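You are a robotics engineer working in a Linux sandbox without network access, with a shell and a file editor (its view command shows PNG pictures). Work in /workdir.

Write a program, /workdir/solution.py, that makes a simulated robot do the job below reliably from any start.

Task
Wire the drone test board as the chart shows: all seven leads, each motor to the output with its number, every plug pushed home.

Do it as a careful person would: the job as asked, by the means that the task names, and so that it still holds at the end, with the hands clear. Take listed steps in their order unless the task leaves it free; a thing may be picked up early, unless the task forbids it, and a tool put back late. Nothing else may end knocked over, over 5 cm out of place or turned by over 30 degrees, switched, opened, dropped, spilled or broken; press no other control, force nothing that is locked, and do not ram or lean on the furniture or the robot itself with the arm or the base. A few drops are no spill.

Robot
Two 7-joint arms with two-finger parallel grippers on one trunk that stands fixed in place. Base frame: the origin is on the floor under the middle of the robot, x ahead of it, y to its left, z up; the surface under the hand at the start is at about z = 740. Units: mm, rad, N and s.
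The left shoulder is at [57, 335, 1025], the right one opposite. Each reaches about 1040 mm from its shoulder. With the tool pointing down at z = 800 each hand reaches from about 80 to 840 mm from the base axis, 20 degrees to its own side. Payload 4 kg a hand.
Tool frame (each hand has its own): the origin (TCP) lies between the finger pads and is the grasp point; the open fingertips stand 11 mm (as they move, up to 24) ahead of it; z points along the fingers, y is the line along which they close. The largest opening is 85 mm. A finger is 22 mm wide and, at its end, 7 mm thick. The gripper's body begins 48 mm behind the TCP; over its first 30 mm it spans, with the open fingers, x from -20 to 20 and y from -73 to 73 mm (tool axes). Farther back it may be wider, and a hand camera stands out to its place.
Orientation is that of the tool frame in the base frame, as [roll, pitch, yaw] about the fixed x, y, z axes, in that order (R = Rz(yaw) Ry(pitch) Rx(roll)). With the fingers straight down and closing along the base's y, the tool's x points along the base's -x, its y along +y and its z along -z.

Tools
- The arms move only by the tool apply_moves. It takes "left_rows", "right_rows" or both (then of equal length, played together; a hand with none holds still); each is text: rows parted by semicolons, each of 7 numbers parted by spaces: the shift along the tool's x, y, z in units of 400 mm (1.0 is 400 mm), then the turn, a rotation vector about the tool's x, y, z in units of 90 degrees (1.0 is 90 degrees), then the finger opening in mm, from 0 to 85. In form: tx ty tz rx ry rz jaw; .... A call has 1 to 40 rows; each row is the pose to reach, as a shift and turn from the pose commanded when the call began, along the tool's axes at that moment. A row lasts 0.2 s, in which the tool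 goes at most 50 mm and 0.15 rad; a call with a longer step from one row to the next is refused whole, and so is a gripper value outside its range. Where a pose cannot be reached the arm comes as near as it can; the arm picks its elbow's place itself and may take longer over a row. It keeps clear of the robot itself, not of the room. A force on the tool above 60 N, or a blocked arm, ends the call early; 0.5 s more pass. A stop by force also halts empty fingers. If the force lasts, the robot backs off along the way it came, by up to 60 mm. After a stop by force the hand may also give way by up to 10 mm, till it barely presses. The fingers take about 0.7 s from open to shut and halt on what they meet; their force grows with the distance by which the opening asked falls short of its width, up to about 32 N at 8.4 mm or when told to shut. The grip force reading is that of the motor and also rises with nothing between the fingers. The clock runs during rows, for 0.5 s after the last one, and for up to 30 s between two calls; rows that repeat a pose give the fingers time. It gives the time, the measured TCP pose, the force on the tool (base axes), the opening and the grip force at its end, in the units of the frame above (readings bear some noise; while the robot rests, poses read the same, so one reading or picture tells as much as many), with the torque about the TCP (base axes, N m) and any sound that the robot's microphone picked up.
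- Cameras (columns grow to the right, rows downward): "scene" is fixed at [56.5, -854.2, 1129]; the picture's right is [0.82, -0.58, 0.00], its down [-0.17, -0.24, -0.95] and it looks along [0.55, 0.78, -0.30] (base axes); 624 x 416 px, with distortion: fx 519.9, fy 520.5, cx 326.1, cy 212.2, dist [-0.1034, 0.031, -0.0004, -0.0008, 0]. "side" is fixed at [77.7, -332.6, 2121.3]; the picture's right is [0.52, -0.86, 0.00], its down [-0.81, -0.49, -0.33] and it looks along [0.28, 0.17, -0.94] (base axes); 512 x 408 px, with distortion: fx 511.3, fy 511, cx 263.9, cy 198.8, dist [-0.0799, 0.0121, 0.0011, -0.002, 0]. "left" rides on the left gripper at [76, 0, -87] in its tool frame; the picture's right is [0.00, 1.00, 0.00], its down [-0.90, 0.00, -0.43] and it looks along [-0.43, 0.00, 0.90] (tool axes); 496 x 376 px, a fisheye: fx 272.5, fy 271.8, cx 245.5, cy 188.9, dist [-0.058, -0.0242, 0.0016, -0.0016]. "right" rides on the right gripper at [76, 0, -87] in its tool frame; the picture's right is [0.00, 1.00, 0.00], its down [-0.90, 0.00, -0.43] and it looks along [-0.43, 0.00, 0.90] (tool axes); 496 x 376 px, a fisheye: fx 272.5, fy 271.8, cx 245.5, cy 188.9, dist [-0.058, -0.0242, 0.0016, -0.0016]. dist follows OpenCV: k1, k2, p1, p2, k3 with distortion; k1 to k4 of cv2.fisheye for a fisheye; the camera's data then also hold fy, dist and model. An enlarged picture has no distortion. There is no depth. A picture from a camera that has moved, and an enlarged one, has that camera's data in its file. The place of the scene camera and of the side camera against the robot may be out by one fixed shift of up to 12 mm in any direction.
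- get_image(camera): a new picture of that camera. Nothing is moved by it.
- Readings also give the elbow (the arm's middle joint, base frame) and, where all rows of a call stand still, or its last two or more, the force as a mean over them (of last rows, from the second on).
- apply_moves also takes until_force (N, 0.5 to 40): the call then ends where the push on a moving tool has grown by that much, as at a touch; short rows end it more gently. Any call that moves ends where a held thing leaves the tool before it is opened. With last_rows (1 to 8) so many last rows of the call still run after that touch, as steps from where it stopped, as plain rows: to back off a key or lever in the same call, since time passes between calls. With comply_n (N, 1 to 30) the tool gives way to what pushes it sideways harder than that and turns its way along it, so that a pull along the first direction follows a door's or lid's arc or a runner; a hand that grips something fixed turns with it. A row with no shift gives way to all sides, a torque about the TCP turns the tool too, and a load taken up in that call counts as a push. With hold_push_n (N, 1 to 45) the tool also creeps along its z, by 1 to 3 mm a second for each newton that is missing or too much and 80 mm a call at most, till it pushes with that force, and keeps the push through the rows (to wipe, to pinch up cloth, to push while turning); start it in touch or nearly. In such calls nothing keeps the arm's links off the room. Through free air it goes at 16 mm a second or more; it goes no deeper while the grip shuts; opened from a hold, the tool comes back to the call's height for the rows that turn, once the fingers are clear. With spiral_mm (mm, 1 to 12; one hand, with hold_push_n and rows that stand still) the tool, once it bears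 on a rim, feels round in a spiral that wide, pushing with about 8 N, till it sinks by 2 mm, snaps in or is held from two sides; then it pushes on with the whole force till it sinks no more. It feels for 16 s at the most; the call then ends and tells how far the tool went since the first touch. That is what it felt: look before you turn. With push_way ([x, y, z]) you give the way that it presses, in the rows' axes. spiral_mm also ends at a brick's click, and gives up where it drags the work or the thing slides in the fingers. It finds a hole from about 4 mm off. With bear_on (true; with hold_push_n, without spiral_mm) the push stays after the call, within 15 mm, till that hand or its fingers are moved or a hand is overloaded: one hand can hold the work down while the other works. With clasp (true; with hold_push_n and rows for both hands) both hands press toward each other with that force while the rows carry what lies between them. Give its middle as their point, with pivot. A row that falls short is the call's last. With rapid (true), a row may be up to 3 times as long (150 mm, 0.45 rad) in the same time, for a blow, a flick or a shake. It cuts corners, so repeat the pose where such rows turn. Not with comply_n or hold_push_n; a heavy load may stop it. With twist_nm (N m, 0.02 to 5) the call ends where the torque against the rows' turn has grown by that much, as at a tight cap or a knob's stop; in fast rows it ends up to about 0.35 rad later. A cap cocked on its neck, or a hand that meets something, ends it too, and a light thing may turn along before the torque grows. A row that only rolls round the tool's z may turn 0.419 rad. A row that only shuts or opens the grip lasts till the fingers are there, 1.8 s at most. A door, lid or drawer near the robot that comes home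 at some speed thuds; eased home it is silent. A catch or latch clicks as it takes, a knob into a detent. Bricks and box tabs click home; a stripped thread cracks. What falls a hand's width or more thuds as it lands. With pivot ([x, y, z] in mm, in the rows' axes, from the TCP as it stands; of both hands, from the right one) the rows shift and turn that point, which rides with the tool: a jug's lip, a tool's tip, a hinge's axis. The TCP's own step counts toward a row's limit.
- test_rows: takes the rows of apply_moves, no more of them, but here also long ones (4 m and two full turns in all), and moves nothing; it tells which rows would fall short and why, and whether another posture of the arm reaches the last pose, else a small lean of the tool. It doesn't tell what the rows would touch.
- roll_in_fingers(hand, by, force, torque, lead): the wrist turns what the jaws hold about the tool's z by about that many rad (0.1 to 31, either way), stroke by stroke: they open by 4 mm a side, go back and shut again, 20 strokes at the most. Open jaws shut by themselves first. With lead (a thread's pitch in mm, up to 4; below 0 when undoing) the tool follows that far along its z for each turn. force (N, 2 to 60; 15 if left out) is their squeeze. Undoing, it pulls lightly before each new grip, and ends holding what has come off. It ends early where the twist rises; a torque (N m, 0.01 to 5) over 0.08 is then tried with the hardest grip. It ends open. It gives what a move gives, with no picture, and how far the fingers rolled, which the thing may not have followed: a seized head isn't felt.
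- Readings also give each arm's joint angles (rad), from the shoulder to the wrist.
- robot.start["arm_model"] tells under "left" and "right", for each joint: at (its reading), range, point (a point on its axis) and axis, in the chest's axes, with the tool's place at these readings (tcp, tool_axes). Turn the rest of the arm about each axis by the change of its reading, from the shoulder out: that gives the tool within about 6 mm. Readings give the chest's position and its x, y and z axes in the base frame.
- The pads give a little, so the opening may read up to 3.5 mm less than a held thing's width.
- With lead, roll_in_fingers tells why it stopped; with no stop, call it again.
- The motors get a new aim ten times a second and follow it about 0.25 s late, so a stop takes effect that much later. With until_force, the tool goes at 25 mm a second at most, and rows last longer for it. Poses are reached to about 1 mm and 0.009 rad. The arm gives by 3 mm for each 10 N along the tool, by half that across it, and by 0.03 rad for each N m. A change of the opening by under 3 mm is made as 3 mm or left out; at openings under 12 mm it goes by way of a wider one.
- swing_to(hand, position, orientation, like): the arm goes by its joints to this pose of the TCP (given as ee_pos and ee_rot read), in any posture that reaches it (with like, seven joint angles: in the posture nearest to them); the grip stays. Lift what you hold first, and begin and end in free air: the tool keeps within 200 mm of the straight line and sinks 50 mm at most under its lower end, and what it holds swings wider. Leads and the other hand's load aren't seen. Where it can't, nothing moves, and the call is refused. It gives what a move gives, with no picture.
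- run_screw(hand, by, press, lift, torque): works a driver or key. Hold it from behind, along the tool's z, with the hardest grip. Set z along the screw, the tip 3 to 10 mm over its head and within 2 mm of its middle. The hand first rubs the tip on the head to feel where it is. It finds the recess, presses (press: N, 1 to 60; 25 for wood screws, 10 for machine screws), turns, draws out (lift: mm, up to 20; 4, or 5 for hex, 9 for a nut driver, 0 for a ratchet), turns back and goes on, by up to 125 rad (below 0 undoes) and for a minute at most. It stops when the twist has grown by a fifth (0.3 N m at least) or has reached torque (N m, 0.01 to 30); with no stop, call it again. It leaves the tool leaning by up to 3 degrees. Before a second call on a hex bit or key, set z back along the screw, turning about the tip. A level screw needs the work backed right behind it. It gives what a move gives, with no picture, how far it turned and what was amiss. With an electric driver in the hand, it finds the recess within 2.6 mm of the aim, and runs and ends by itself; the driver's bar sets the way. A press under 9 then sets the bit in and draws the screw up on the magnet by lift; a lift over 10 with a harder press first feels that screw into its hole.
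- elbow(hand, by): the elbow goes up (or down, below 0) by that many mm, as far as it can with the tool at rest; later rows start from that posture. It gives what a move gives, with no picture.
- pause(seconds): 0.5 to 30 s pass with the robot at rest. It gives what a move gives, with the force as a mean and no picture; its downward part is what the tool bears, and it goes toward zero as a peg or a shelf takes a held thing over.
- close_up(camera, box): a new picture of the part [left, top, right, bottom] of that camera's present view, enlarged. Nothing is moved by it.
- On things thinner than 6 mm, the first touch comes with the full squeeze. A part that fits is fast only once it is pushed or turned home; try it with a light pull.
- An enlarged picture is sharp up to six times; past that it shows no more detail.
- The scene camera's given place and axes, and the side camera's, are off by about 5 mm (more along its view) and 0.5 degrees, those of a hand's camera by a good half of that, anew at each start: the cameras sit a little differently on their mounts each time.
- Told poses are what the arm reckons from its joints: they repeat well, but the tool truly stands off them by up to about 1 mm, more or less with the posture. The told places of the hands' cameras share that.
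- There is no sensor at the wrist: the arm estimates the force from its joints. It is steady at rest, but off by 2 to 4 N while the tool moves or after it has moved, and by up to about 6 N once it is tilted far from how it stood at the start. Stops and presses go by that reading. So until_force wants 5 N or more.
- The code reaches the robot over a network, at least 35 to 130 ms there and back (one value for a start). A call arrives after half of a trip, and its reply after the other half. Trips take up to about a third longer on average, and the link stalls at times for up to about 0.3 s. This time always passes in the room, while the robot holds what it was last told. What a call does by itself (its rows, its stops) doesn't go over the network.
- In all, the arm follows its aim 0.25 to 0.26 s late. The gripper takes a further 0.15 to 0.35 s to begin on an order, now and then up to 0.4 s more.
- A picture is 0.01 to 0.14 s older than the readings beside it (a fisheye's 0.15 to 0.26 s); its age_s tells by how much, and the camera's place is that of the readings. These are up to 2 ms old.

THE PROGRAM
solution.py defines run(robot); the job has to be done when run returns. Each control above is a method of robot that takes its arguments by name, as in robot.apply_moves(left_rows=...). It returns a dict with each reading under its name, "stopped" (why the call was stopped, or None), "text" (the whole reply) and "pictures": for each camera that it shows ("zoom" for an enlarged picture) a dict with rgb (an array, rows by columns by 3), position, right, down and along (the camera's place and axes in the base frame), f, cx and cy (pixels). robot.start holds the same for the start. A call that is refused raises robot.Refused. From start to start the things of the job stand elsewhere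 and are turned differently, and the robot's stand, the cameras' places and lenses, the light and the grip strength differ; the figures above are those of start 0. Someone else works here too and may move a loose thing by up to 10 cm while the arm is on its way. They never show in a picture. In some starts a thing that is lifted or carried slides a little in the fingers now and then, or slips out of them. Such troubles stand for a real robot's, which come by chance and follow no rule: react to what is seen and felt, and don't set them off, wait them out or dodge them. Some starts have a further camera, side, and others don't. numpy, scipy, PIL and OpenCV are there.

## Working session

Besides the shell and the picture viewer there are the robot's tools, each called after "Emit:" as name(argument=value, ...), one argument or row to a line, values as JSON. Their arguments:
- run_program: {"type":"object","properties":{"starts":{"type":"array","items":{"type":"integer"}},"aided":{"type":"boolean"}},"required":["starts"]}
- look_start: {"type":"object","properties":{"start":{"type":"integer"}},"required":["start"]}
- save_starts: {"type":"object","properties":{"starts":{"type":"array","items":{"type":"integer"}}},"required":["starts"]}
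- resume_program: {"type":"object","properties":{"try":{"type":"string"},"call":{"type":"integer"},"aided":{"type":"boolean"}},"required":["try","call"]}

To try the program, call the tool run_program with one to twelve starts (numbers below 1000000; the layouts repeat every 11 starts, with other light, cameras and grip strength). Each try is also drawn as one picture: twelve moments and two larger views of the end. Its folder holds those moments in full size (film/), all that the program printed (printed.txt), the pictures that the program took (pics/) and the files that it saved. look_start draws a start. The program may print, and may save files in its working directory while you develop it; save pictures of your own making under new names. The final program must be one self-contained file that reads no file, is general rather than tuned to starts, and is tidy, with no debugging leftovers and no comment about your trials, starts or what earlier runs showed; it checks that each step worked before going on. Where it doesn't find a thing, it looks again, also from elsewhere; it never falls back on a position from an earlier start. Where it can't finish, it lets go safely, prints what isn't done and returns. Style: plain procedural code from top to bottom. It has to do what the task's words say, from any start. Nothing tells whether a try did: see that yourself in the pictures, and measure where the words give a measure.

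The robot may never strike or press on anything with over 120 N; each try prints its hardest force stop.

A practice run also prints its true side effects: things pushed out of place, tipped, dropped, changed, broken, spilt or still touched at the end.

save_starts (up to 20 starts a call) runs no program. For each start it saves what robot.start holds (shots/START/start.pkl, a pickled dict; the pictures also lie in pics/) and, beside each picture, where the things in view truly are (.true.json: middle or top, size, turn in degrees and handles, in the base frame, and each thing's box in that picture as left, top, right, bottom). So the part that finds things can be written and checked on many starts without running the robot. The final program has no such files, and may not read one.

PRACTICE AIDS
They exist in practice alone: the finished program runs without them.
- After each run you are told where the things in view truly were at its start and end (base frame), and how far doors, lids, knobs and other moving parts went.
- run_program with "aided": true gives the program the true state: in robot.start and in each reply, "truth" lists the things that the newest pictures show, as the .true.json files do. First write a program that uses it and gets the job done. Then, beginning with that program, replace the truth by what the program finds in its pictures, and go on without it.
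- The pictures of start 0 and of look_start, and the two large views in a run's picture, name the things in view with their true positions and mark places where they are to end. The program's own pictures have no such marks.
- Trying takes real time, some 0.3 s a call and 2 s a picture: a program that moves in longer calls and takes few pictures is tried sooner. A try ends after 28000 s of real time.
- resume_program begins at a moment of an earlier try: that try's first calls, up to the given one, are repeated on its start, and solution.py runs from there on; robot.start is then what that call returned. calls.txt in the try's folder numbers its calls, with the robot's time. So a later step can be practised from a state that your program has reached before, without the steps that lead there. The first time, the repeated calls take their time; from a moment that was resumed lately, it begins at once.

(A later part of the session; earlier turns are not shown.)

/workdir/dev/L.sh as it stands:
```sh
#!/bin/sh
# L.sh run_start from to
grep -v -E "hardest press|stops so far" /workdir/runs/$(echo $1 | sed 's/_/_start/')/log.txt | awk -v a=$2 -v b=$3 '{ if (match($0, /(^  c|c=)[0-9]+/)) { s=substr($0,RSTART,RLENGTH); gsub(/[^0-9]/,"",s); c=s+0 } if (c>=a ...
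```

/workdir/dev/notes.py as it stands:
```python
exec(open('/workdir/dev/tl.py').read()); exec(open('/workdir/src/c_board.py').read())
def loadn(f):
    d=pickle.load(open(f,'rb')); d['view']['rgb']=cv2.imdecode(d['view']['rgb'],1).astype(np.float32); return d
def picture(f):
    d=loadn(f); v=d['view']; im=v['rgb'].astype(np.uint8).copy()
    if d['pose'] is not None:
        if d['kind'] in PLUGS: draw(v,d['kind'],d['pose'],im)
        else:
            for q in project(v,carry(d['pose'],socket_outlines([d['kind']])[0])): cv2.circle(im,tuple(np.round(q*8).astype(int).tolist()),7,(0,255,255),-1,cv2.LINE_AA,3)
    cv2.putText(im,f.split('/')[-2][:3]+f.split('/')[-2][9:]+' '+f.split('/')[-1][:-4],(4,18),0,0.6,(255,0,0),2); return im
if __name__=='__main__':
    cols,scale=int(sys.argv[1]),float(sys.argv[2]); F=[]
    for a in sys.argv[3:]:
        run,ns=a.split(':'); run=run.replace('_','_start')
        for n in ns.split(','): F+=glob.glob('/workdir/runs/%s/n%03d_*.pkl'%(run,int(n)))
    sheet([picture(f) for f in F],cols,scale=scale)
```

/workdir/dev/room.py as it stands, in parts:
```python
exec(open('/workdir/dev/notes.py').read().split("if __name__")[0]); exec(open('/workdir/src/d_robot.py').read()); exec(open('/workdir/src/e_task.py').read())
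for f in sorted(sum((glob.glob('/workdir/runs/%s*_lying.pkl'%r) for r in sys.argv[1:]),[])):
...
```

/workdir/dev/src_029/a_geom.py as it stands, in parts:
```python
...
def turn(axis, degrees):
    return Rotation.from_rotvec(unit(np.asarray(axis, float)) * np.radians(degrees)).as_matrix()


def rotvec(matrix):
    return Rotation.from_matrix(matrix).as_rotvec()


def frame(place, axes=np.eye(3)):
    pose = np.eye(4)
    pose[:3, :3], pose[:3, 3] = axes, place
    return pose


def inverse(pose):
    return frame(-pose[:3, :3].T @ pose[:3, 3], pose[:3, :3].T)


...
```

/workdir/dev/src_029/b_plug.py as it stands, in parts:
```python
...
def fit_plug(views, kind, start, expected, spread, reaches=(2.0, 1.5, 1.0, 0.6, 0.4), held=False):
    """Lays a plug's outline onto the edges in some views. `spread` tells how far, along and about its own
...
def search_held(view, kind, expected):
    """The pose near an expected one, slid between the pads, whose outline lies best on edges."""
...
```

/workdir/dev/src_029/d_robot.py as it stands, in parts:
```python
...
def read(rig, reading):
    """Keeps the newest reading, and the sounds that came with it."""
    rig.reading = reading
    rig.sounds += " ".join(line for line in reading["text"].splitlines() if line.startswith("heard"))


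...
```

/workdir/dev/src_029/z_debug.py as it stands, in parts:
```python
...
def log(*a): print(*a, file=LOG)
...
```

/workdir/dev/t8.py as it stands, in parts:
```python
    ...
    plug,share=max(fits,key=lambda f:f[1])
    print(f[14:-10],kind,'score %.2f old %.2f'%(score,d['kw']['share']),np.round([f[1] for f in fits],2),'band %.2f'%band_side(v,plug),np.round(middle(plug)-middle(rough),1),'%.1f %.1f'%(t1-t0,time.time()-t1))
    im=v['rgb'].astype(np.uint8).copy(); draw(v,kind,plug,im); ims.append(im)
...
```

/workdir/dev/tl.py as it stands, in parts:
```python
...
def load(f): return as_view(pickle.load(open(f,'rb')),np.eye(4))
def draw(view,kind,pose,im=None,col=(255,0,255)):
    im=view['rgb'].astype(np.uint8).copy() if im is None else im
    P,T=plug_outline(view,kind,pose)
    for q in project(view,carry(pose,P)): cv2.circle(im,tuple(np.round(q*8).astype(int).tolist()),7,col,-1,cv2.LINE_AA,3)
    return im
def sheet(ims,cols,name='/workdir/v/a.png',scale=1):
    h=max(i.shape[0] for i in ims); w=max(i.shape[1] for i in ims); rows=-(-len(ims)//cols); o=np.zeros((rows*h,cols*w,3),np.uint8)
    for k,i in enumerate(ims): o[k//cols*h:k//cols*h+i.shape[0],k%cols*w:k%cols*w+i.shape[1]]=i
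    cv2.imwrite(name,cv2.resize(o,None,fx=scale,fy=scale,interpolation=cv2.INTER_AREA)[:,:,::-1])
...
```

```bash
cd /workdir; cat > dev/at.py <<'EOF'
import sys, glob, pickle, re
exec("".join(open(f).read() for f in sorted(glob.glob('/workdir/src/[a-c]_*.py'))))
np.set_printoptions(precision=2, suppress=True, linewidth=200)
def seats(run):
    pos={}; out=[]
    for l in open(run+'/log.txt'):
        if l.startswith('  c'):
            for h,p,q in re.findall(r'([lr]) \[([^\]]*)\] q=\[([^\]]*)\]',l): pos[h]=(np.array(p.split(),float),np.array(q.split(),float))
        m=re.match(r'(n\d+) t=\S+ c=\d+ (\w+)',l)
        if m and m[2] in('held','closer','second','lying','hanging','inspect'):
            d=pickle.load(open(glob.glob(run+'/'+m[1]+'_*.pkl')[0],'rb')); T=d['view']['told']
            h=min(pos,key=lambda h:abs(np.linalg.norm(pos[h][0]-T[:3,3])-115.5)); S=d['seat']['left' if h=='l' else 'right']
            R=T[:3,:3]@S[:3,:3].T; s=R.T@(T[:3,3]-pos[h][0])
            out.append((h,m[2],s,R@(s-[76,0,-87]),pos[h][1],S[:3,3]))
    return out
o=seats('/workdir/runs/036_start119')
for h in 'rl':
    for r in [r for r in o if r[0]==h][:14]: print(*r[:5])
for run in sorted(glob.glob('/workdir/runs/036_start11[1-9]')):
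    o=seats(run)
    for h in 'lr':
        A=np.array([r[2] for r in o if r[0]==h]); B=np.array([r[3] for r in o if r[0]==h]); S=[r[5] for r in o if r[0]==h][0]
        mad=lambda A: 1.48*np.median(abs(A-np.median(A,0)),0)
        print(run[-3:],h,'start',S,'tool',np.median(A,0),mad(A),'base',np.median(B,0),mad(B))
EOF
python3 dev/at.py
```

```text
r lying [ 74.68  -0.42 -85.81] [ 1.32 -0.41 -1.19] [ 2.  -2.  -1.4 -1.1]
r hanging [ 77.72  -1.03 -87.04] [ 1.35 -1.18 -0.88] [ 1.5 -2.5 -1.3  0.8]
r second [ 76.77  -1.6  -86.28] [ 1.49 -0.65 -1.02] [ 1.9 -2.4 -1.   0.1]
r closer [ 77.06  -1.3  -86.33] [ 1.39 -0.49 -1.05] [ 1.7 -2.1 -1.3  0.3]
r held [ 77.15  -1.38 -86.11] [ 1.46 -0.47 -1.29] [ 1.8 -2.  -1.2  0.2]
r held [ 75.48  -0.58 -85.34] [ 1.33 -0.58 -1.12] [ 1.8 -1.6 -1.7 -1.7]
r held [ 75.43  -0.64 -85.46] [ 1.3  -0.62 -1.02] [ 1.8 -1.2 -1.5 -1.4]
r lying [ 74.65  -0.58 -86.28] [ 1.35 -0.58 -0.72] [ 1.8 -1.9 -1.6 -1.1]
r hanging [ 77.6   -1.65 -86.74] [ 1.89 -0.77 -1.08] [ 1.5 -2.5 -1.3  0.8]
r second [ 76.81  -1.79 -86.  ] [ 1.71 -0.58 -1.27] [ 1.9 -2.4 -1.   0.1]
r closer [ 77.14  -1.51 -86.38] [ 1.59 -0.59 -1.06] [ 1.7 -2.1 -1.3  0.3]
r held [ 77.16  -1.44 -86.23] [ 1.52 -0.52 -1.19] [ 1.8 -2.  -1.2  0.2]
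r held [ 75.24  -0.55 -85.06] [ 1.67 -0.56 -1.24] [ 1.8 -1.6 -1.7 -1.7]
r held [ 75.1   -0.32 -85.74] [ 1.43 -0.3  -0.6 ] [ 1.5 -1.2 -1.4 -1.6]
l hanging [ 75.77   0.08 -87.19] [ 0.06 -0.12  0.28] [ 1.7 -2.  -1.6  0.5]
l second [ 75.84  -0.17 -87.01] [-0.13 -0.17  0.1 ] [ 2.  -2.1 -0.9 -0. ]
l closer [ 75.81  -0.05 -87.22] [-0.06 -0.05  0.29] [ 1.9 -1.9 -1.1  0.1]
l held [ 76.36  -0.1  -87.  ] [-0.1   0.31 -0.19] [ 1.9 -1.8 -1.1  0. ]
l held [ 76.46  -0.36 -87.26] [-0.52 -0.36 -0.02] [ 1.8 -1.6 -1.7 -1.7]
l held [ 76.48  -0.12 -87.04] [-0.42 -0.12 -0.22] [ 1.2 -1.2 -1.5 -1.5]
l hanging [ 75.83  -0.29 -87.23] [-0.29  0.04  0.28] [ 1.7 -2.  -1.6  0.4]
l second [ 76.14  -0.27 -86.86] [-0.27 -0.02 -0.19] [ 2.  -2.1 -0.9 -0. ]
l closer [ 75.93   0.12 -87.32] [0.12 0.11 0.31] [ 1.9 -1.9 -1.1  0.1]
l held [ 75.72  -0.1  -86.92] [-0.1  -0.28  0.07] [ 1.9 -1.8 -1.1  0. ]
l held [ 76.42  -0.26 -87.47] [-0.61 -0.26  0.17] [ 1.9 -1.6 -1.7 -1.7]
l held [ 76.24  -0.68 -87.35] [-0.39 -0.68  0.18] [ 1.6 -1.2 -1.5 -1.6]
l lying [ 76.53  -0.18 -87.19] [-0.53 -0.18  0.19] [ 1.6 -1.9 -1.5 -1. ]
l hanging [ 76.08   0.11 -86.7 ] [ 0.09 -0.11 -0.3 ] [ 1.5 -2.5 -1.3  0.8]
111 l start [ 76.13   0.43 -87.25] tool [ 76.11   0.11 -87.37] [0.22 0.14 0.23] base [0.07 0.36 0.28] [0.14 0.17 0.25]
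111 r start [ 78.03   0.19 -86.36] tool [ 77.     1.42 -86.3 ] [1.07 0.5  0.37] base [-1.67 -0.18 -0.9 ] [0.14 0.16 0.16]
112 l start [ 75.93  -0.2  -87.15] tool [ 75.87   0.17 -87.16] [0.15 0.35 0.17] base [ 0.19 -0.09  0.21] [0.21 0.14 0.14]
112 r start [ 76.4    1.61 -86.2 ] tool [ 75.79   0.54 -85.9 ] [0.78 0.92 0.54] base [-0.14  1.19 -0.96] [0.17 0.12 0.18]
113 l start [ 76.33  -0.37 -87.25] tool [ 75.92  -0.32 -87.13] [0.42 0.17 0.17] base [-0.34 -0.3   0.15] [0.14 0.17 0.23]
113 r start [ 74.9   0.3 -85.8] tool [ 76.02  -1.38 -85.99] [0.68 0.48 0.35] base [ 1.45  0.28 -0.99] [0.24 0.2  0.21]
114 l start [ 76.5  -0.4 -87.3] tool [ 76.07  -0.24 -87.17] [0.44 0.16 0.16] base [-0.33 -0.2   0.17] [0.26 0.14 0.14]
114 r start [ 75.53  -0.21 -85.85] tool [ 76.87  -1.25 -85.8 ] [1.11 0.79 0.59] base [ 1.36 -0.49 -1.5 ] [0.38 0.35 0.24]
115 l start [ 76.2   -0.53 -87.3 ] tool [ 75.91  -0.17 -87.04] [0.49 0.17 0.22] base [-0.19 -0.28  0.05] [0.18 0.16 0.21]
115 r start [ 74.8   -0.02 -86.2 ] tool [ 76.    -0.73 -85.9 ] [0.7  0.79 0.45] base [ 1.09  0.23 -0.99] [0.24 0.17 0.16]
116 l start [ 76.    -0.12 -87.1 ] tool [ 76.08   0.36 -87.03] [0.39 0.33 0.22] base [ 0.4   0.14 -0.03] [0.26 0.15 0.21]
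116 r start [ 77.33   1.29 -86.16] tool [ 75.83   1.11 -85.56] [0.43 0.4  0.47] base [-0.91  1.16 -1.15] [0.14 0.3  0.16]
117 l start [ 76.05  -0.4  -87.11] tool [ 75.82  -0.31 -87.03] [0.13 0.42 0.21] base [ 0.08 -0.34  0.13] [0.16 0.22 0.23]
117 r start [ 75.4    0.86 -86.  ] tool [ 75.5   -0.36 -85.96] [0.34 1.12 0.26] base [ 0.67  1.2  -0.83] [0.22 0.12 0.19]
118 l start [ 76.5    0.38 -87.1 ] tool [ 76.38   0.06 -87.18] [0.16 0.4  0.16] base [-0.29  0.42  0.07] [0.29 0.14 0.19]
118 r start [ 76.1   -1.29 -86.1 ] tool [ 77.61  -0.59 -86.45] [0.63 1.11 0.57] base [ 0.03 -1.48 -0.97] [0.18 0.15 0.11]
119 l start [ 76.67  -0.41 -86.95] tool [ 76.18  -0.29 -87.11] [0.53 0.15 0.2 ] base [-0.38 -0.17  0.02] [0.2  0.18 0.24]
119 r start [ 74.6   -0.69 -86.1 ] tool [ 76.82  -1.34 -86.14] [0.75 0.39 0.48] base [ 1.48 -0.62 -1.03] [0.14 0.2  0.22]
```

```bash
cd /workdir; cp -r src dev/src_036; python3 - <<'EOF'
import re,glob
for run in sorted(glob.glob('/workdir/runs/029*')+glob.glob('/workdir/runs/03[3-6]*')+glob.glob('/workdir/runs/02[3-8]*')):
    try: L=open(run+'/log.txt').read().split('\n')
    except: continue
    prev=''
    for i,l in enumerate(L):
        m=re.match(r'(n\d+) t=(\S+) c=\d+ held (.*) at .*share=(\S+) moved=\[([^\]]*)\]',l)
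        if m:
            mv=[float(v) for v in m[5].split()]; first='closer' in prev
            if float(m[4])<0.5 or (abs(mv[2])>2 and not first) or abs(mv[2])>4: print(run[-12:].replace('start',''),m[1],m[3],m[4],mv[2],'first'*first,end=' | ')
        if re.match(r'n\d+',l): prev=l
EOF
```

```text
/023_10 n114 white 0.48 -0.1  | /023_10 n133 blue 0.3 0.1  | s/023_4 n081 red 0.81 2.8  | s/023_7 n117 white 0.47 -0.6  | s/023_7 n136 blue 0.41 -0.0  | s/023_8 n133 blue 0.36 0.2  | s/028_2 n089 white 0.43 -5.3 first | s/028_2 n094 white 0.39 3.8 first | s/028_2 n095 white 0.37 -6.8  | s/028_5 n057 red 0.93 -3.0  | s/028_5 n064 red 0.8 2.5  | /029_10 n014 red 0.23 -2.3  | s/029_5 n015 red 0.8 -3.2  | s/029_5 n049 red 0.78 2.7  | s/029_5 n144 blue 0.76 2.1  | /033_13 n019 black 0.35 -6.4 first | /034_12 n014 white across 0.39 -7.4 first | 036_110 n015 red 0.83 4.2  | 036_110 n035 red 0.45 0.8  | 036_113 n135 blue 0.67 2.3  | 036_116 n119 white 0.28 0.4  | 036_116 n121 white 0.41 -2.8  | 036_116 n123 white 0.36 -0.1  | 036_120 n026 red 0.41 -0.0  | 036_120 n028 red 0.34 -1.3  | 036_120 n030 red 0.42 1.8  | 036_120 n032 red 0.42 -1.7  | 036_120 n089 black 0.47 2.2  | 036_120 n108 red 0.71 2.8  | 036_120 n144 white across 0.78 3.7  | 
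```

```bash
cd /workdir; cat > dev/slide.py <<'EOF'
import sys, glob, pickle, re
exec(open('/workdir/dev/notes.py').read().split("if __name__")[0])
np.set_printoptions(precision=1, suppress=True, linewidth=200)
def free_fit(d, before):
    v,kind=d['view'],d['kind']; best=None
    for th in range(-24,25,4):
        e=before@frame([0,0,-17])@frame([0,0,0],turn(Y,th))@frame([0,0,17])
        r=search_held(v,kind,e)
        p,sh=fit_plug([v],kind,r,r,[2,0.7,2,0.5,3,0.3],(1,0.7,0.5,0.4,0.4),held=True)
        if best is None or sh>best[1]: best=(p,sh)
    return best
ims=[]
for a in sys.argv[1:]:
    run,ns=a.split(':'); run=run.replace('_','_start')
    for n in ns.split(','):
        f=glob.glob('/workdir/runs/%s/n%03d_*.pkl'%(run,int(n)))[0]; d=loadn(f)
        before=d['pose']@inverse(d['kw']['moved'])
        p,sh=free_fit(d,before); m=inverse(before@frame([0,0,-17]))@p@frame([0,0,-17])
        print(a.split(':')[0],n,d['kind'],'old %.2f'%d['kw']['share'],d['kw']['moved'][:3,3],'new %.2f'%sh,m[:3,3],np.degrees(rotvec(m[:3,:3])))
        im=d['view']['rgb'].astype(np.uint8).copy(); draw(d['view'],d['kind'],p,im); cv2.putText(im,a[:7]+' '+n,(4,18),0,0.6,(255,0,0),2); ims.append(im)
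sheet(ims,6,scale=0.45)
EOF
sed -n 1,8p dev/tl.py | cut -c1-200; python3 dev/slide.py 036_110:13,15,27,34,35,38 036_120:11,23,26,89,108,144 036_116:119,121,123 029_10:14 028_5:57,64 029_5:15,49,144 036_113:135 023_4:81
```

```text
import pickle,glob,json,sys,time
TABLE=740.0
exec(open('/workdir/src/a_geom.py').read()); exec(open('/workdir/src/b_plug.py').read())
np.set_printoptions(precision=2,suppress=True,linewidth=160)
def load(f): return as_view(pickle.load(open(f,'rb')),np.eye(4))
def draw(view,kind,pose,im=None,col=(255,0,255)):
    im=view['rgb'].astype(np.uint8).copy() if im is None else im
    P,T=plug_outline(view,kind,pose)
036_110 13 red old 0.79 [-0.  -0.2 -1.7] new 0.87 [-2.1 -0.1 -0.6] [0.3 0.8 0. ]
036_110 15 red old 0.83 [0.1 0.  4.2] new 0.97 [0.  0.  4.1] [-0.1  1.7  0. ]
036_110 27 red old 0.87 [-0.1 -0.2 -1.5] new 0.92 [-1.6 -0.1 -0.8] [0.3 0.9 0.1]
036_110 34 red old 0.79 [-0.1  0.1  1.7] new 0.93 [-1.3 -0.   2.7] [-0.1 -2.1  0. ]
036_110 35 red old 0.45 [-0.1 -0.1  0.8] new 0.90 [-2.3 -0.   2.6] [-0.1 -3.9  0.1]
036_110 38 red old 0.61 [-0.1 -0.   0.2] new 0.95 [-1.8  0.1  1.5] [ 0.5 -2.5  0. ]
036_120 11 red old 0.84 [-0.1 -0.9 -0.6] new 0.89 [-1.6 -1.1  0.2] [-0.4  1.2  0.1]
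036_120 23 red old 0.52 [-0.   0.   0.5] new 0.89 [ 0.  -0.   1.8] [  0.2 -10.8   0. ]
036_120 26 red old 0.41 [-0. -0. -0.] new 0.88 [0.  0.1 1.9] [  0.5 -14.7   0.1]
036_120 89 black old 0.47 [ 0.1 -0.1  2.2] new 0.66 [ 2.2 -0.   1. ] [-0.1  0.3 -0. ]
036_120 108 red old 0.71 [ 0.1 -0.1  2.8] new 0.90 [0.2 0.  2.4] [0.2 3.4 0. ]
036_120 144 white across old 0.78 [-0.  -0.1  3.7] new 0.97 [-1.1 -0.1  4.2] [ 0.1  4.5 -0. ]
036_116 119 white old 0.28 [0.  1.4 0.4] new 0.45 [ 1.8  0.5 -1.2] [-0.4 19.4  0.1]
036_116 121 white old 0.41 [-0.  -1.2 -2.8] new 0.46 [-2.1 -1.3 -1.9] [ 0.2  1.9 -0. ]
036_116 123 white old 0.36 [-0.  -0.3 -0.1] new 0.41 [ 1.1  0.1 -2.1] [  0.  -20.8   0. ]
029_10 14 red old 0.23 [-0.   0.3 -2.3] new 0.37 [-3.2  0.6 -1.2] [-0.1 15.9  0. ]
028_5 57 red old 0.93 [-0.   0.2 -3. ] new 0.95 [-0.4  0.3 -2.9] [0.1 1.  0. ]
028_5 64 red old 0.80 [ 0.1 -0.   2.5] new 0.95 [-0.6 -0.1  2.6] [-0.1  3.9  0. ]
029_5 15 red old 0.80 [-0.   0.1 -3.2] new 0.88 [ 0.6 -0.  -3.4] [-0.2 -1.7  0.1]
029_5 49 red old 0.78 [-0.1  0.   2.7] new 0.91 [ 0.4 -0.   2.9] [-0.2 -4.3 -0. ]
029_5 144 blue old 0.76 [-0.   0.   2.1] new 0.88 [1.1 0.  2.1] [-0.1 -6.5  0. ]
036_113 135 blue old 0.67 [0.1 0.1 2.3] new 0.86 [ 2.9 -0.   1.1] [-0.3 -4.6  0. ]
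023_4 81 red old 0.81 [0.1 0.  2.8] new 0.83 [0.3 0.  2.5] [0.1 1.7 0.1]
```

```bash
cd /workdir; python3 dev/notes.py 4 0.62 036_116:114,115,116,117,119,121,123 029_10:14;  dev/L.sh 036_116 478 720 165 | grep -v "^ c" | grep -v -E ">>|survey|room|push"
```

```text
n112 t=866.7 c=482 hanging white at [443.4 12.3 897.4] axis [0. 0.42 -0.91] yaw -103 swing=0.0 score=0.76
n113 t=871.0 c=484 wide None merit=0.23 place=[449.18 36.82 918.06]
n114 t=871.0 c=485 second white at [449.3 33.9 915.6] axis [-0.02 0.05 -1. ] yaw -74 share=0.94
t=871.0 c=485 pose away=15.71 ahead=-2.89 aside=0.47
n115 t=876.1 c=488 closer white at [449.5 34.6 915.9] axis [-0.02 0.05 -1. ] yaw -74 share=0.92
n116 t=879.9 c=491 held white at [450.9 35.4 914.8] axis [-0.01 0.05 -1. ] yaw -74 share=0.89 moved=[0. 0.6 0.7 -0.5 0. 0. ] grip=[-0.6 0.6 0.6 -0.5 0. 0. ]
n117 t=893.2 c=496 held white at [510.5 88.4 993.4] axis [-0. -0. -1.] yaw 0 share=0.94 moved=[0.1 -0. 0. 0.1 0.1 0. ] grip=[-0.5 0.5 0.7 -0.4 0.1 0. ]
n118 t=893.2 c=497 held white across at [510.2 -85.8 992.4] axis [0. -0.01 -1. ] yaw -270 share=0.94 moved=[0.1 -0.1 1.4 0.3 0. -0.1] grip=[0. 0.7 2. -0.1 0.2 -0.2]
n119 t=899.1 c=501 held white at [553.3 -94.1 811.8] axis [-0. -0. -1.] yaw 0 share=0.28 moved=[0. 1.4 0.4 0.1 0. -0. ] grip=[-0.5 1.9 1.1 -0.2 0.1 -0. ]
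n120 t=899.1 c=501 socket USB share=0.5 off=[0.28 1.06 0.65]
t=901.1 c=502 above tip=[0.28 0.07 1.11]
t=911.2 c=512 eased tip=[-0.23 -0.68 -13.94] force=[0. 0. 1.6] grip=43.7
n121 t=913.0 c=514 held white at [553.8 -96.2 813.8] axis [0.01 -0. -1. ] yaw -0 share=0.41 moved=[-0. -1.2 -2.8 0.1 0. -0. ] grip=[-0.5 0.8 -1.7 -0.1 0.1 -0. ]
n122 t=913.0 c=514 socket USB share=0.27 off=[-0.04 0.08 -0.07]
t=915.0 c=515 above tip=[-0.52 -0.15 1. ]
t=925.0 c=525 eased tip=[-0.81 -0.07 -11.55] force=[-1.3 0.4 1.6] grip=44.5
n123 t=926.6 c=527 held white at [552.9 -95.7 811.4] axis [-0. 0. -1.] yaw 0 share=0.36 moved=[-0. -0.3 -0.1 -0.2 0. 0. ] grip=[-0.5 0.5 -1.8 -0.3 0.1 -0. ]
n124 t=926.6 c=527 socket USB share=0.27 off=[0.2 0.68 0.44]
t=928.6 c=528 above tip=[0.36 -0.02 2.16]
t=939.0 c=538 eased tip=[0.86 -0.48 -10.73] force=[1.3 -0.6 -1. ] grip=43.5
t=940.8 c=539 TROUBLE the plug did not snap into USB grip={'left': 'poor', 'right': 'good'} stuck=0
t=945.6 c=541 TROUBLE stopped in row 13 (right hand): the held thing left the tool; the commanded pose is now the measured one grip={'left': 'poor', 'right': 'good'}
n125 t=977.2 c=554 hanging white across at [445.7 -29. 897.2] axis [-0.18 -0.74 -0.64] yaw -252 swing=2.95 score=0.18
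n126 t=981.8 c=558 hanging white across at [447.7 -35. 897.2] axis [-0.36 0.68 -0.64] yaw -108 swing=0.71 score=0.18
n127 t=985.9 c=560 wide None merit=0.04 place=[470.96 -77.49 954.39]
n128 t=985.9 c=561 second white across at [470.2 -76.8 955.1] axis [-0.09 -0.9 -0.43] yaw 80 share=0.31
n129 t=985.9 c=561 unseen None 
t=985.9 c=561 TROUBLE the hanging plug is not to be made out grip={'left': 'poor', 'right': None} stuck=2
n132 t=1045.8 c=581 lying white at [579.7 359.7 746.1] axis [0.33 -0.94 -0. ] yaw -251 merits=[1.38 1.38 1.38 0.77 0.77 0.77] edge=False band=0.01
n133 t=1080.3 c=596 hanging white across at [484.4 -63.3 897.4] axis [0. 0.42 -0.91] yaw -257 swing=0.0 score=0.69
n134 t=1086.1 c=599 wide None merit=0.16 place=[478.81 27.16 838.73]
n135 t=1086.1 c=600 second white across at [479.1 25.3 840.2] axis [0.54 -0.48 -0.69] yaw 3 share=0.76
t=1086.1 c=600 pose away=-92.63 ahead=-24.97 aside=-35.92
n136 t=1122.8 c=615 hanging white across at [491.5 11.5 817.2] axis [-0.18 -0.38 -0.91] yaw -195 swing=0.71 score=0.46
n137 t=1128.5 c=618 wide None merit=0.06 place=[491.37 0.7 824.07]
n138 t=1128.5 c=619 second white across at [492.4 0.7 825.9] axis [0.19 -0.14 -0.97] yaw -167 share=0.85
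t=1128.5 c=619 pose away=77.11 ahead=8.81 aside=10.42
n139 t=1144.1 c=624 hanging white across at [438.3 1.5 843.9] axis [0. 0.42 -0.91] yaw -257 swing=0.0 score=0.64
n140 t=1148.3 c=626 wide None merit=0.3 place=[430.33 30.76 819.18]
n141 t=1148.3 c=627 second white across at [431.7 32.1 819.1] axis [0.22 0.09 -0.97] yaw 85 share=0.81
t=1148.3 c=627 pose away=4.62 ahead=6.28 aside=12.1
n142 t=1157.3 c=630 closer white across at [431.5 30.1 821.4] axis [0.21 0.11 -0.97] yaw 85 share=0.81
n143 t=1160.9 c=633 held white across at [431.4 31.2 823.5] axis [0.21 0.1 -0.97] yaw 85 share=0.87 moved=[0.1 0.7 -1.5 0.1 0. 0. ] grip=[-0.1 0.7 -1.7 0.1 0.1 0. ]
n144 t=1180.0 c=642 hanging white at [450.5 9.3 897.4] axis [0. 0.77 -0.64] yaw -56 swing=0.0 score=0.76
n145 t=1185.5 c=645 wide None merit=0.07 place=[459.58 56.86 940.25]
n146 t=1185.5 c=646 second white at [459.1 66.6 935.4] axis [-0.17 -0.87 -0.46] yaw 2 share=0.34
n147 t=1185.5 c=646 wide None merit=0.02 place=[457.37 52.26 924.82]
n148 t=1185.5 c=647 second white at [459.4 56.7 934.2] axis [-0.06 0.03 -1. ] yaw -171 share=0.88
t=1185.5 c=647 pose away=-80.9 ahead=3.26 aside=2.09
n149 t=1201.6 c=652 hanging white at [430.5 14.3 897.4] axis [-0.18 -0.74 -0.64] yaw -104 swing=0.0 score=0.26
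n150 t=1205.9 c=654 wide None merit=0.11 place=[440.31 37.75 929.51]
n151 t=1205.9 c=655 second white at [438.6 43.7 934.2] axis [-0.03 -0.03 -1. ] yaw -102 share=0.9
t=1205.9 c=655 pose away=-11.91 ahead=1.84 aside=1.62
n152 t=1210.9 c=658 closer white at [438.5 43.5 934.3] axis [-0.03 -0.03 -1. ] yaw -102 share=0.94
n153 t=1214.7 c=661 held white at [439.7 43.5 934.2] axis [-0.02 -0.03 -1. ] yaw -102 share=0.76 moved=[-0.1 0.5 -0.2 -0.5 -0.1 0. ] grip=[-0.3 0.5 -0. -0.5 -0.2 0. 
n154 t=1227.3 c=666 held white at [510.6 88.2 993.2] axis [0. 0.01 -1. ] yaw -0 share=0.87 moved=[-0.1 0. 0. 0.1 -0.1 0. ] grip=[-0.4 0.6 0. -0.4 -0.2 0. ]
n155 t=1227.3 c=667 held white across at [509.8 -86.4 994.3] axis [0. -0. -1.] yaw -270 share=0.56 moved=[0. 0.1 1.9 -0.1 0. 0. ] grip=[-0.1 0.8 0.2 0. 0.1 0. ]
t=1229.4 c=668 TROUBLE stopped in row 6 (right hand): the held thing left the tool; the commanded pose is now the measured one grip={'left': 'good', 'right': 'good'}
n156 t=1260.7 c=681 hanging white across at [419.6 -36.5 897.2] axis [-0.36 0.68 -0.64] yaw -251 swing=0.71 score=0.24
n157 t=1265.0 c=683 wide None merit=0.12 place=[428.17 -60.35 923.74]
n158 t=1265.0 c=684 second white across at [427.9 -52. 920.4] axis [-0.02 0.99 -0.15] yaw 90 share=0.4
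n159 t=1265.0 c=684 wide None merit=0.01 place=[441.6 -28.64 970.61]
n160 t=1265.0 c=685 second white across at [441.8 -38.2 978.3] axis [-0.18 -0.86 -0.47] yaw 79 share=0.28
n161 t=1265.0 c=685 wide None merit=0.01 place=[427.44 -69.65 937.44]
n162 t=1265.0 c=686 second white across at [427.5 -57.2 922.7] axis [0.06 0.44 -0.9 ] yaw -256 share=0.37
n163 t=1265.0 c=686 unseen None 
t=1265.0 c=686 TROUBLE the hanging plug is not to be made out grip={'left': 'good', 'right': None} stuck=0
n164 t=1300.8 c=695 hanging white across at [427.7 -54.7 923.9] axis [0.33 0.26 -0.91] yaw 79 swing=0.0 score=0.76
n165 t=1306.4 c=698 wide None merit=0.01 place=[429.51 -77.6 1005.41]
n166 t=1306.4 c=699 second white across at [431.2 -110.4 1022.2] axis [0.14 0.98 -0.11] yaw 82 share=0.24
n167 t=1306.4 c=699 unseen None 
t=1306.4 c=699 TROUBLE the hanging plug is not to be made out grip={'left': 'good', 'right': None} stuck=1
n168 t=1334.2 c=708 hanging white across at [544.1 -116.9 950.5] axis [0. 0.77 -0.64] yaw -110 swing=0.0 score=0.15
n169 t=1338.3 c=710 wide None merit=0.02 place=[422.26 -21.51 875.56]
n170 t=1338.3 c=711 second white across at [422.4 -11.8 869.6] axis [-0.28 0.79 -0.54] yaw 90 share=0.27
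n171 t=1338.3 c=711 unseen None 
t=1338.3 c=711 TROUBLE the hanging plug is not to be made out grip={'left': 'good', 'right': None} stuck=2
```

View /workdir/v/a.png

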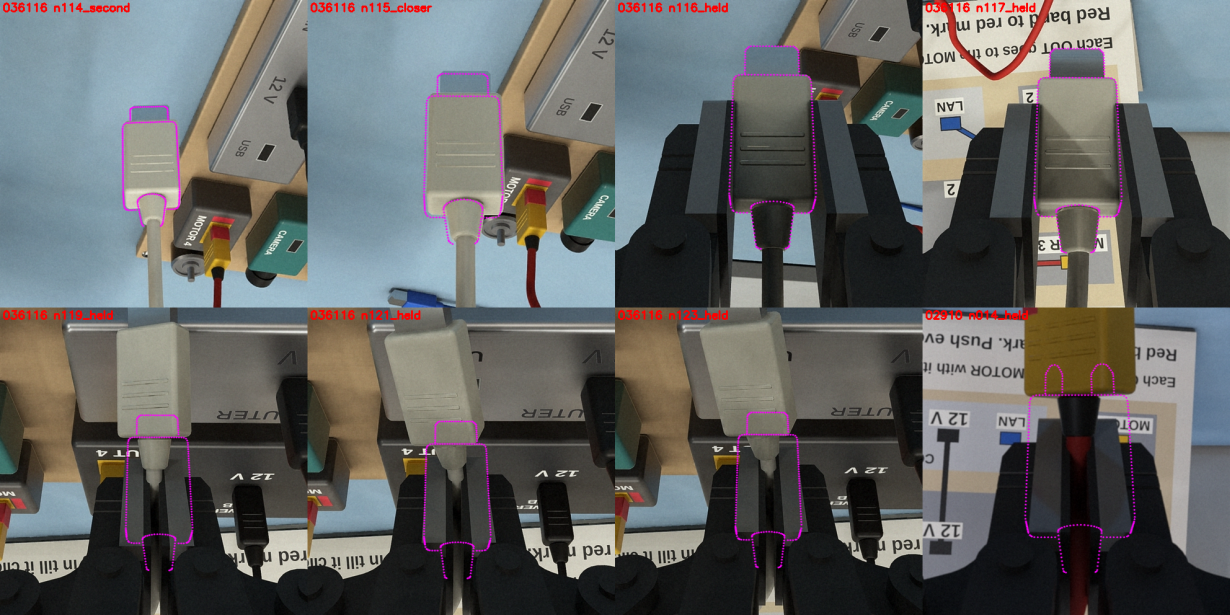

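```bash
cd /workdir; python3 dev/notes.py 5 0.5 036_116:125,127,156,157,164,165,168,169,133,134; dev/L.sh 036_116 667 712 190 | grep -E "^ c|>>" 
```

```text
 c668 t=1229.4 l [540.9 -72.4 1007.1] q=[1.4 -1.5 -1.7 -1.6] sw=73 w=16.9 | r [525.6 -250.6 1006.3] q=[1.5 -2.4 -1.4 0.8] sw=87 w=0.0
 >> stopped in row 6 (right hand): the held thing left the tool; the commanded pose is now the measured one
 c669 t=1231.0 pause {'seconds': 1} 
 c670 t=1232.4 r [525.6 -250. 1006.3] q=[1.5 -2.4 -1.4 0.8] sw=87 w=34.8
 c671 t=1233.8 r [525.2 -282.5 1057.6] q=[1.4 -2.4 -1.5 0.9] sw=88 w=34.8
 c672 t=1237.2 r [505.5 -309.5 964.7] q=[1.6 -2.5 -1.3 -0.6] sw=42 w=34.8
 c673 t=1238.6 elbow 'left', 'by': -62.576119953229494} l [540.8 -72.3 1006.8] q=[1.4 -1.3 -1.9 -1.6] sw=91 w=16.9
 c674 t=1243.0 l [465.4 47.6 1100.7] q=[1.5 -2. -1.7 0.1] sw=114 w=16.9
 c675 t=1244.4 elbow 'left', 'by': 59.32654441031671} l [465.2 47. 1100.5] q=[1.5 -2.2 -1.5 0.2] sw=95 w=16.9
 c676 t=1249.6 l [471.6 -30.8 1181.5] q=[2.1 1.2 -0.9 0.3] sw=91 w=16.9
 c677 t=1254.1 l [460.6 -42.8 1180.6] q=[1.2 2.2 -1.6 -1.8] sw=75 w=16.9 | r [463.6 -108.8 1044.1] q=[1.5 -2.4 -1.4 0.7] sw=85 w=84.8
 c678 t=1260.7 pause {'seconds': 6.0} 
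 c682 t=1265.0 r [425.3 -108.6 1045.2] q=[1.9 -2.4 -1. 0.2] sw=69 w=84.8
 c687 t=1282.2 pause {'seconds': 1} 
 c688 t=1283.6 r [417.9 -139.8 1096.8] q=[1.8 -2.5 -1.2 0.2] sw=74 w=84.8
 c689 t=1286.8 r [505.1 -310. 964.2] q=[1.6 -2.5 -1.3 -0.6] sw=42 w=84.8
 c690 t=1290.2 l [471. -31.3 1181.7] q=[2.1 1.2 -0.9 0.3] sw=94 w=16.9
 c691 t=1294.2 l [461.3 -43.7 1181.3] q=[1.2 2.2 -1.6 -1.7] sw=73 w=17.2 | r [433.2 -110.4 1045.5] q=[1.8 -2.4 -1.1 0.3] sw=73 w=84.8
 c692 t=1300.8 pause {'seconds': 6.0} 
 c696 t=1304.2 elbow 'right', 'by': -55.18848714570062} r [433.3 -110.3 1045.5] q=[1.8 -2.2 -1.3 0.1] sw=87 w=84.8
 c697 t=1306.4 r [397.7 -96. 1044.8] q=[2. -2.2 -1. -0.6] sw=61 w=84.8
 c700 t=1315.5 pause {'seconds': 1} 
 c701 t=1317.0 r [379. -121.8 1096.1] q=[2. -2.3 -1.1 -0.5] sw=67 w=84.8
 c702 t=1319.6 r [505.1 -309.4 965. ] q=[1.6 -2.3 -1.4 -0.8] sw=55 w=84.8
 c703 t=1322.8 l [470.6 -30.4 1180.9] q=[2.1 1.2 -1. 0.3] sw=89 w=16.9
 c704 t=1327.6 l [461.8 -43.6 1181.7] q=[1.2 2.2 -1.6 -1.7] sw=74 w=16.9 | r [485.6 -100.4 1045. ] q=[1.3 -2.3 -1.7 0.9] sw=100 w=84.8
 c705 t=1334.2 pause {'seconds': 6.0} 
 c709 t=1338.3 r [447.6 -111.1 1045.3] q=[1.7 -2.3 -1.4 0.4] sw=91 w=84.8
 c712 t=1345.0 pause {'seconds': 1} 
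```

View /workdir/v/a.png

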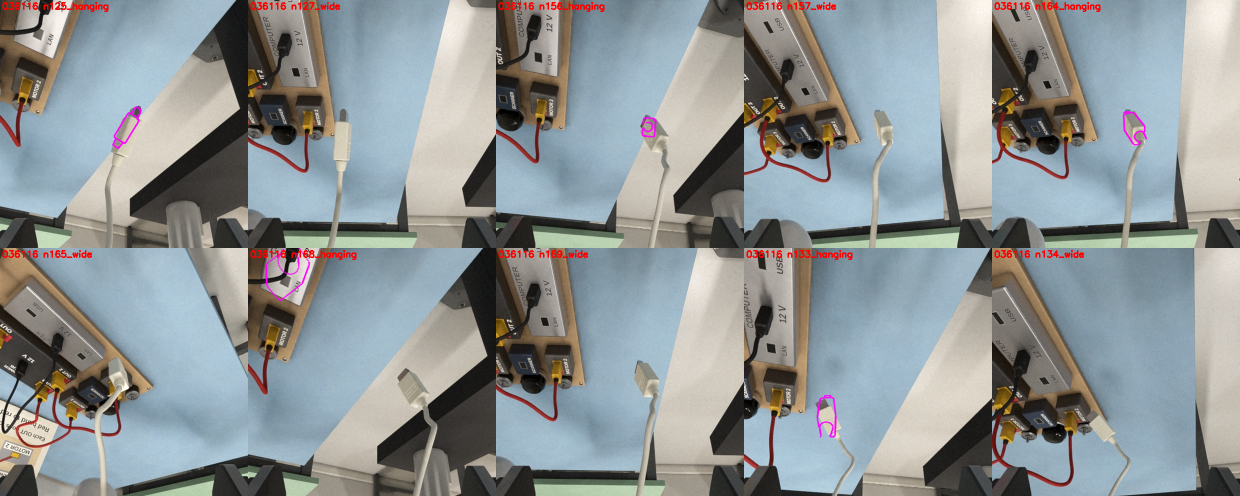

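```bash
cd /workdir; dev/L.sh 036_110 2062 2123 200 | grep -v -E "survey|room|push|wide" | cut -c1-230
```

```text
n477 t=4370.1 c=2062 hanging red at [438.8 -40.9 870. ] axis [0.51 -0.57 -0.64] yaw -135 swing=0.0 score=0.36
 c2063 t=4373.9 elbow 'right', 'by': 101.96945980242614} r [464.5 -109.5 965.2] q=[1.7 -2.3 -1.3 0.7] sw=88 w=85.1
 c2064 t=4376.2 r [425.1 -108.4 965.4] q=[2. -2.2 -0.9 0. ] sw=71 w=85.1
n479 t=4376.2 c=2066 second red at [432.4 -21. 857.3] axis [0.41 -0.14 -0.9 ] yaw -181 share=0.74
t=4376.2 c=2066 pose away=91.2 ahead=23.87 aside=8.47
 c2067 t=4385.6 l [374.1 40.4 1085.5] q=[1.4 -2.7 -1.5 -0.3] sw=33 w=20.7 | r [465.2 -108.9 965.1] q=[1.7 -2.3 -1.3 0.7] sw=87 w=85.1
 c2068 t=4392.2 pause {'seconds': 6.0} 
n480 t=4392.2 c=2071 hanging red at [426.6 -18.6 843.7] axis [0.72 -0.27 -0.64] yaw -147 swing=0.0 score=0.28
 c2072 t=4396.6 r [425.1 -109. 965.4] q=[2. -2.2 -0.9 0. ] sw=71 w=85.1
n482 t=4396.6 c=2074 second red at [429.2 -34. 855.9] axis [0.39 0.18 -0.9 ] yaw 44 share=0.83
t=4396.6 c=2074 pose away=46.36 ahead=23.61 aside=8.65
 c2075 t=4404.4 elbow 'right', 'by': -74.69001646997798} r [424.9 -108.9 965.2] q=[2. -2. -1.1 -0.2] sw=88 w=85.1
 c2076 t=4406.2 r [404.3 -88.8 932. ] q=[2.4 -1.3 -0.8 -1. ] sw=72 w=60.0
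 c2077 t=4407.6 elbow 'right', 'by': -75.43207616975285} r [404.9 -88.3 932.1] q=[2.4 -1.4 -1.1 -1. ] sw=86 w=60.0
 c2078 t=4408.8 r [398. -83.3 923.8] q=[2.5 -1.2 -1.2 -1.2] sw=87 w=60.0
 >> right hand out of reach, approached as far as the arm can: row 3 (row 3: joint 4 at its end (1 is at the shoulder); short by 17.0 mm and 0.14 rad)
t=4408.8 c=2078 TROUBLE the right hand ended 32 mm and 14 degrees short of its goal grip={'left': 'flat', 'right': None} stuck=0
 c2079 t=4410.5 pause {'seconds': 1} 
 c2080 t=4412.4 r [384.9 -100.7 947.1] q=[2.5 -0.7 -0.3 -1.8] sw=35 w=60.0
 >> right hand out of reach, approached as far as the arm can: row 2 (row 2: joint 4 at its end (1 is at the shoulder); short by 10.0 mm and 0.0 rad)
 c2081 t=4417.5 swing 'right', 'position': [450, -280, 950]} r [450.8 -279.8 950.2] q=[1.8 -2.2 -1.5 -1.1] sw=68 w=60.0
 c2082 t=4418.9 r [504.5 -310.4 964.1] q=[1.6 -2.2 -1.6 -0.9] sw=70 w=60.0
 c2083 t=4422.7 l [444.8 70.2 1085.5] q=[1.2 -2.5 -1.7 0.5] sw=48 w=20.7 | r [434.2 -109.9 965.5] q=[2. -1.9 -1.3 -0.1] sw=99 w=85.1
 c2084 t=4429.4 pause {'seconds': 6.0} 
n483 t=4429.4 c=2087 hanging red at [431.9 1.2 843.8] axis [0.41 -0.09 -0.91] yaw -161 swing=0.71 score=0.36
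 c2088 t=4433.7 r [397.1 -95.6 965. ] q=[2.2 -1.8 -1. -0.8] sw=71 w=85.1
n485 t=4433.7 c=2090 second red at [432.1 -21.5 856.2] axis [0.4 -0.13 -0.91] yaw -180 share=0.75
t=4433.7 c=2090 pose away=90.26 ahead=23.5 aside=7.83
 c2091 t=4442.3 l [374.4 40.9 1085.5] q=[1.4 -2.7 -1.5 -0.4] sw=33 w=20.7 | r [433.9 -109.8 965.8] q=[2. -2. -1.2 0. ] sw=92 w=85.1
 c2092 t=4448.9 pause {'seconds': 6.0} 
n486 t=4448.9 c=2095 hanging red at [433.1 14.9 817.3] axis [0.51 -0.57 -0.64] yaw -222 swing=0.0 score=0.44
 c2096 t=4453.2 r [396.8 -96. 965. ] q=[2.2 -1.9 -0.8 -0.8] sw=60 w=85.1
n488 t=4453.2 c=2098 second red at [429.4 -33.1 855.7] axis [0.38 0.18 -0.91] yaw 44 share=0.85
t=4453.2 c=2098 pose away=46.35 ahead=23.37 aside=8.41
 c2099 t=4460.5 elbow 'right', 'by': -113.96799104049444} r [396.6 -95.8 965.4] q=[2.2 -1.7 -1.2 -0.9] sw=86 w=85.1
 c2100 t=4461.9 r [389.8 -80.3 928.1] q=[2.5 -1.2 -1.2 -1.5] sw=77 w=60.0
 >> right hand out of reach, approached as far as the arm can: row 4 (row 4: joint 4 at its end (1 is at the shoulder); short by 14.0 mm and 0.087 rad)
t=4461.9 c=2100 TROUBLE the right hand ended 32 mm and 11 degrees short of its goal grip={'left': 'flat', 'right': None} stuck=1
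 c2101 t=4463.6 pause {'seconds': 1} 
 c2102 t=4466.4 r [359.2 -108.8 988.7] q=[2.5 -0.4 -0. -2.3] sw=12 w=60.0
 c2103 t=4472.2 swing 'right', 'position': [450, -280, 950]} r [449.8 -279.5 949.9] q=[1.8 -2.2 -1.5 -1.1] sw=68 w=60.0
 c2104 t=4473.6 r [505.4 -310.3 965.4] q=[1.6 -2.2 -1.6 -0.9] sw=70 w=60.0
 c2105 t=4478.4 l [445.2 69.9 1085.7] q=[1.2 -2.5 -1.7 0.5] sw=47 w=20.7 | r [485.9 -100.4 966.1] q=[1.4 -2.1 -1.7 0.8] sw=110 w=85.1
 c2106 t=4485.1 pause {'seconds': 6.0} 
n489 t=4485.1 c=2109 hanging red at [445.4 -38.1 870.1] axis [0.41 -0.09 -0.91] yaw -181 swing=0.0 score=0.23
 c2110 t=4488.7 elbow 'right', 'by': 82.59380303481495} r [486. -100. 965.9] q=[1.4 -2.3 -1.5 1. ] sw=88 w=85.1
 c2111 t=4490.9 r [447.7 -111.1 965.3] q=[1.8 -2.3 -1.1 0.5] sw=78 w=85.1
n491 t=4490.9 c=2113 second red at [433.1 -20.6 855.3] axis [0.41 -0.15 -0.9 ] yaw -182 share=0.71
t=4490.9 c=2113 pose away=91.88 ahead=24.3 aside=8.39
 c2114 t=4499.6 l [373.8 41. 1085.4] q=[1.4 -2.7 -1.5 -0.3] sw=32 w=20.7 | r [486.1 -100.4 964.6] q=[1.4 -2.3 -1.5 1. ] sw=88 w=85.1
 c2115 t=4506.2 pause {'seconds': 6.0} 
n492 t=4506.2 c=2118 hanging red at [411.5 0.1 817.4] axis [-0.36 0.68 -0.64] yaw -108 swing=0.0 score=0.16
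 c2119 t=4510.5 r [447.4 -110.8 965.8] q=[1.8 -2.3 -1.1 0.5] sw=77 w=85.1
n494 t=4510.5 c=2121 second red at [428.9 -34. 855.9] axis [0.39 0.18 -0.9 ] yaw 44 share=0.8
t=4510.5 c=2121 pose away=46.48 ahead=23.75 aside=8.47
 c2122 t=4518.3 r [414.7 -89.5 933. ] q=[2.3 -1.7 0.1 -0.5] sw=25 w=60.0
t=4518.3 c=2122 TROUBLE the right wrist has turned over grip={'left': 'flat', 'right': None} stuck=2
 c2123 t=4519.9 pause {'seconds': 1} 
```

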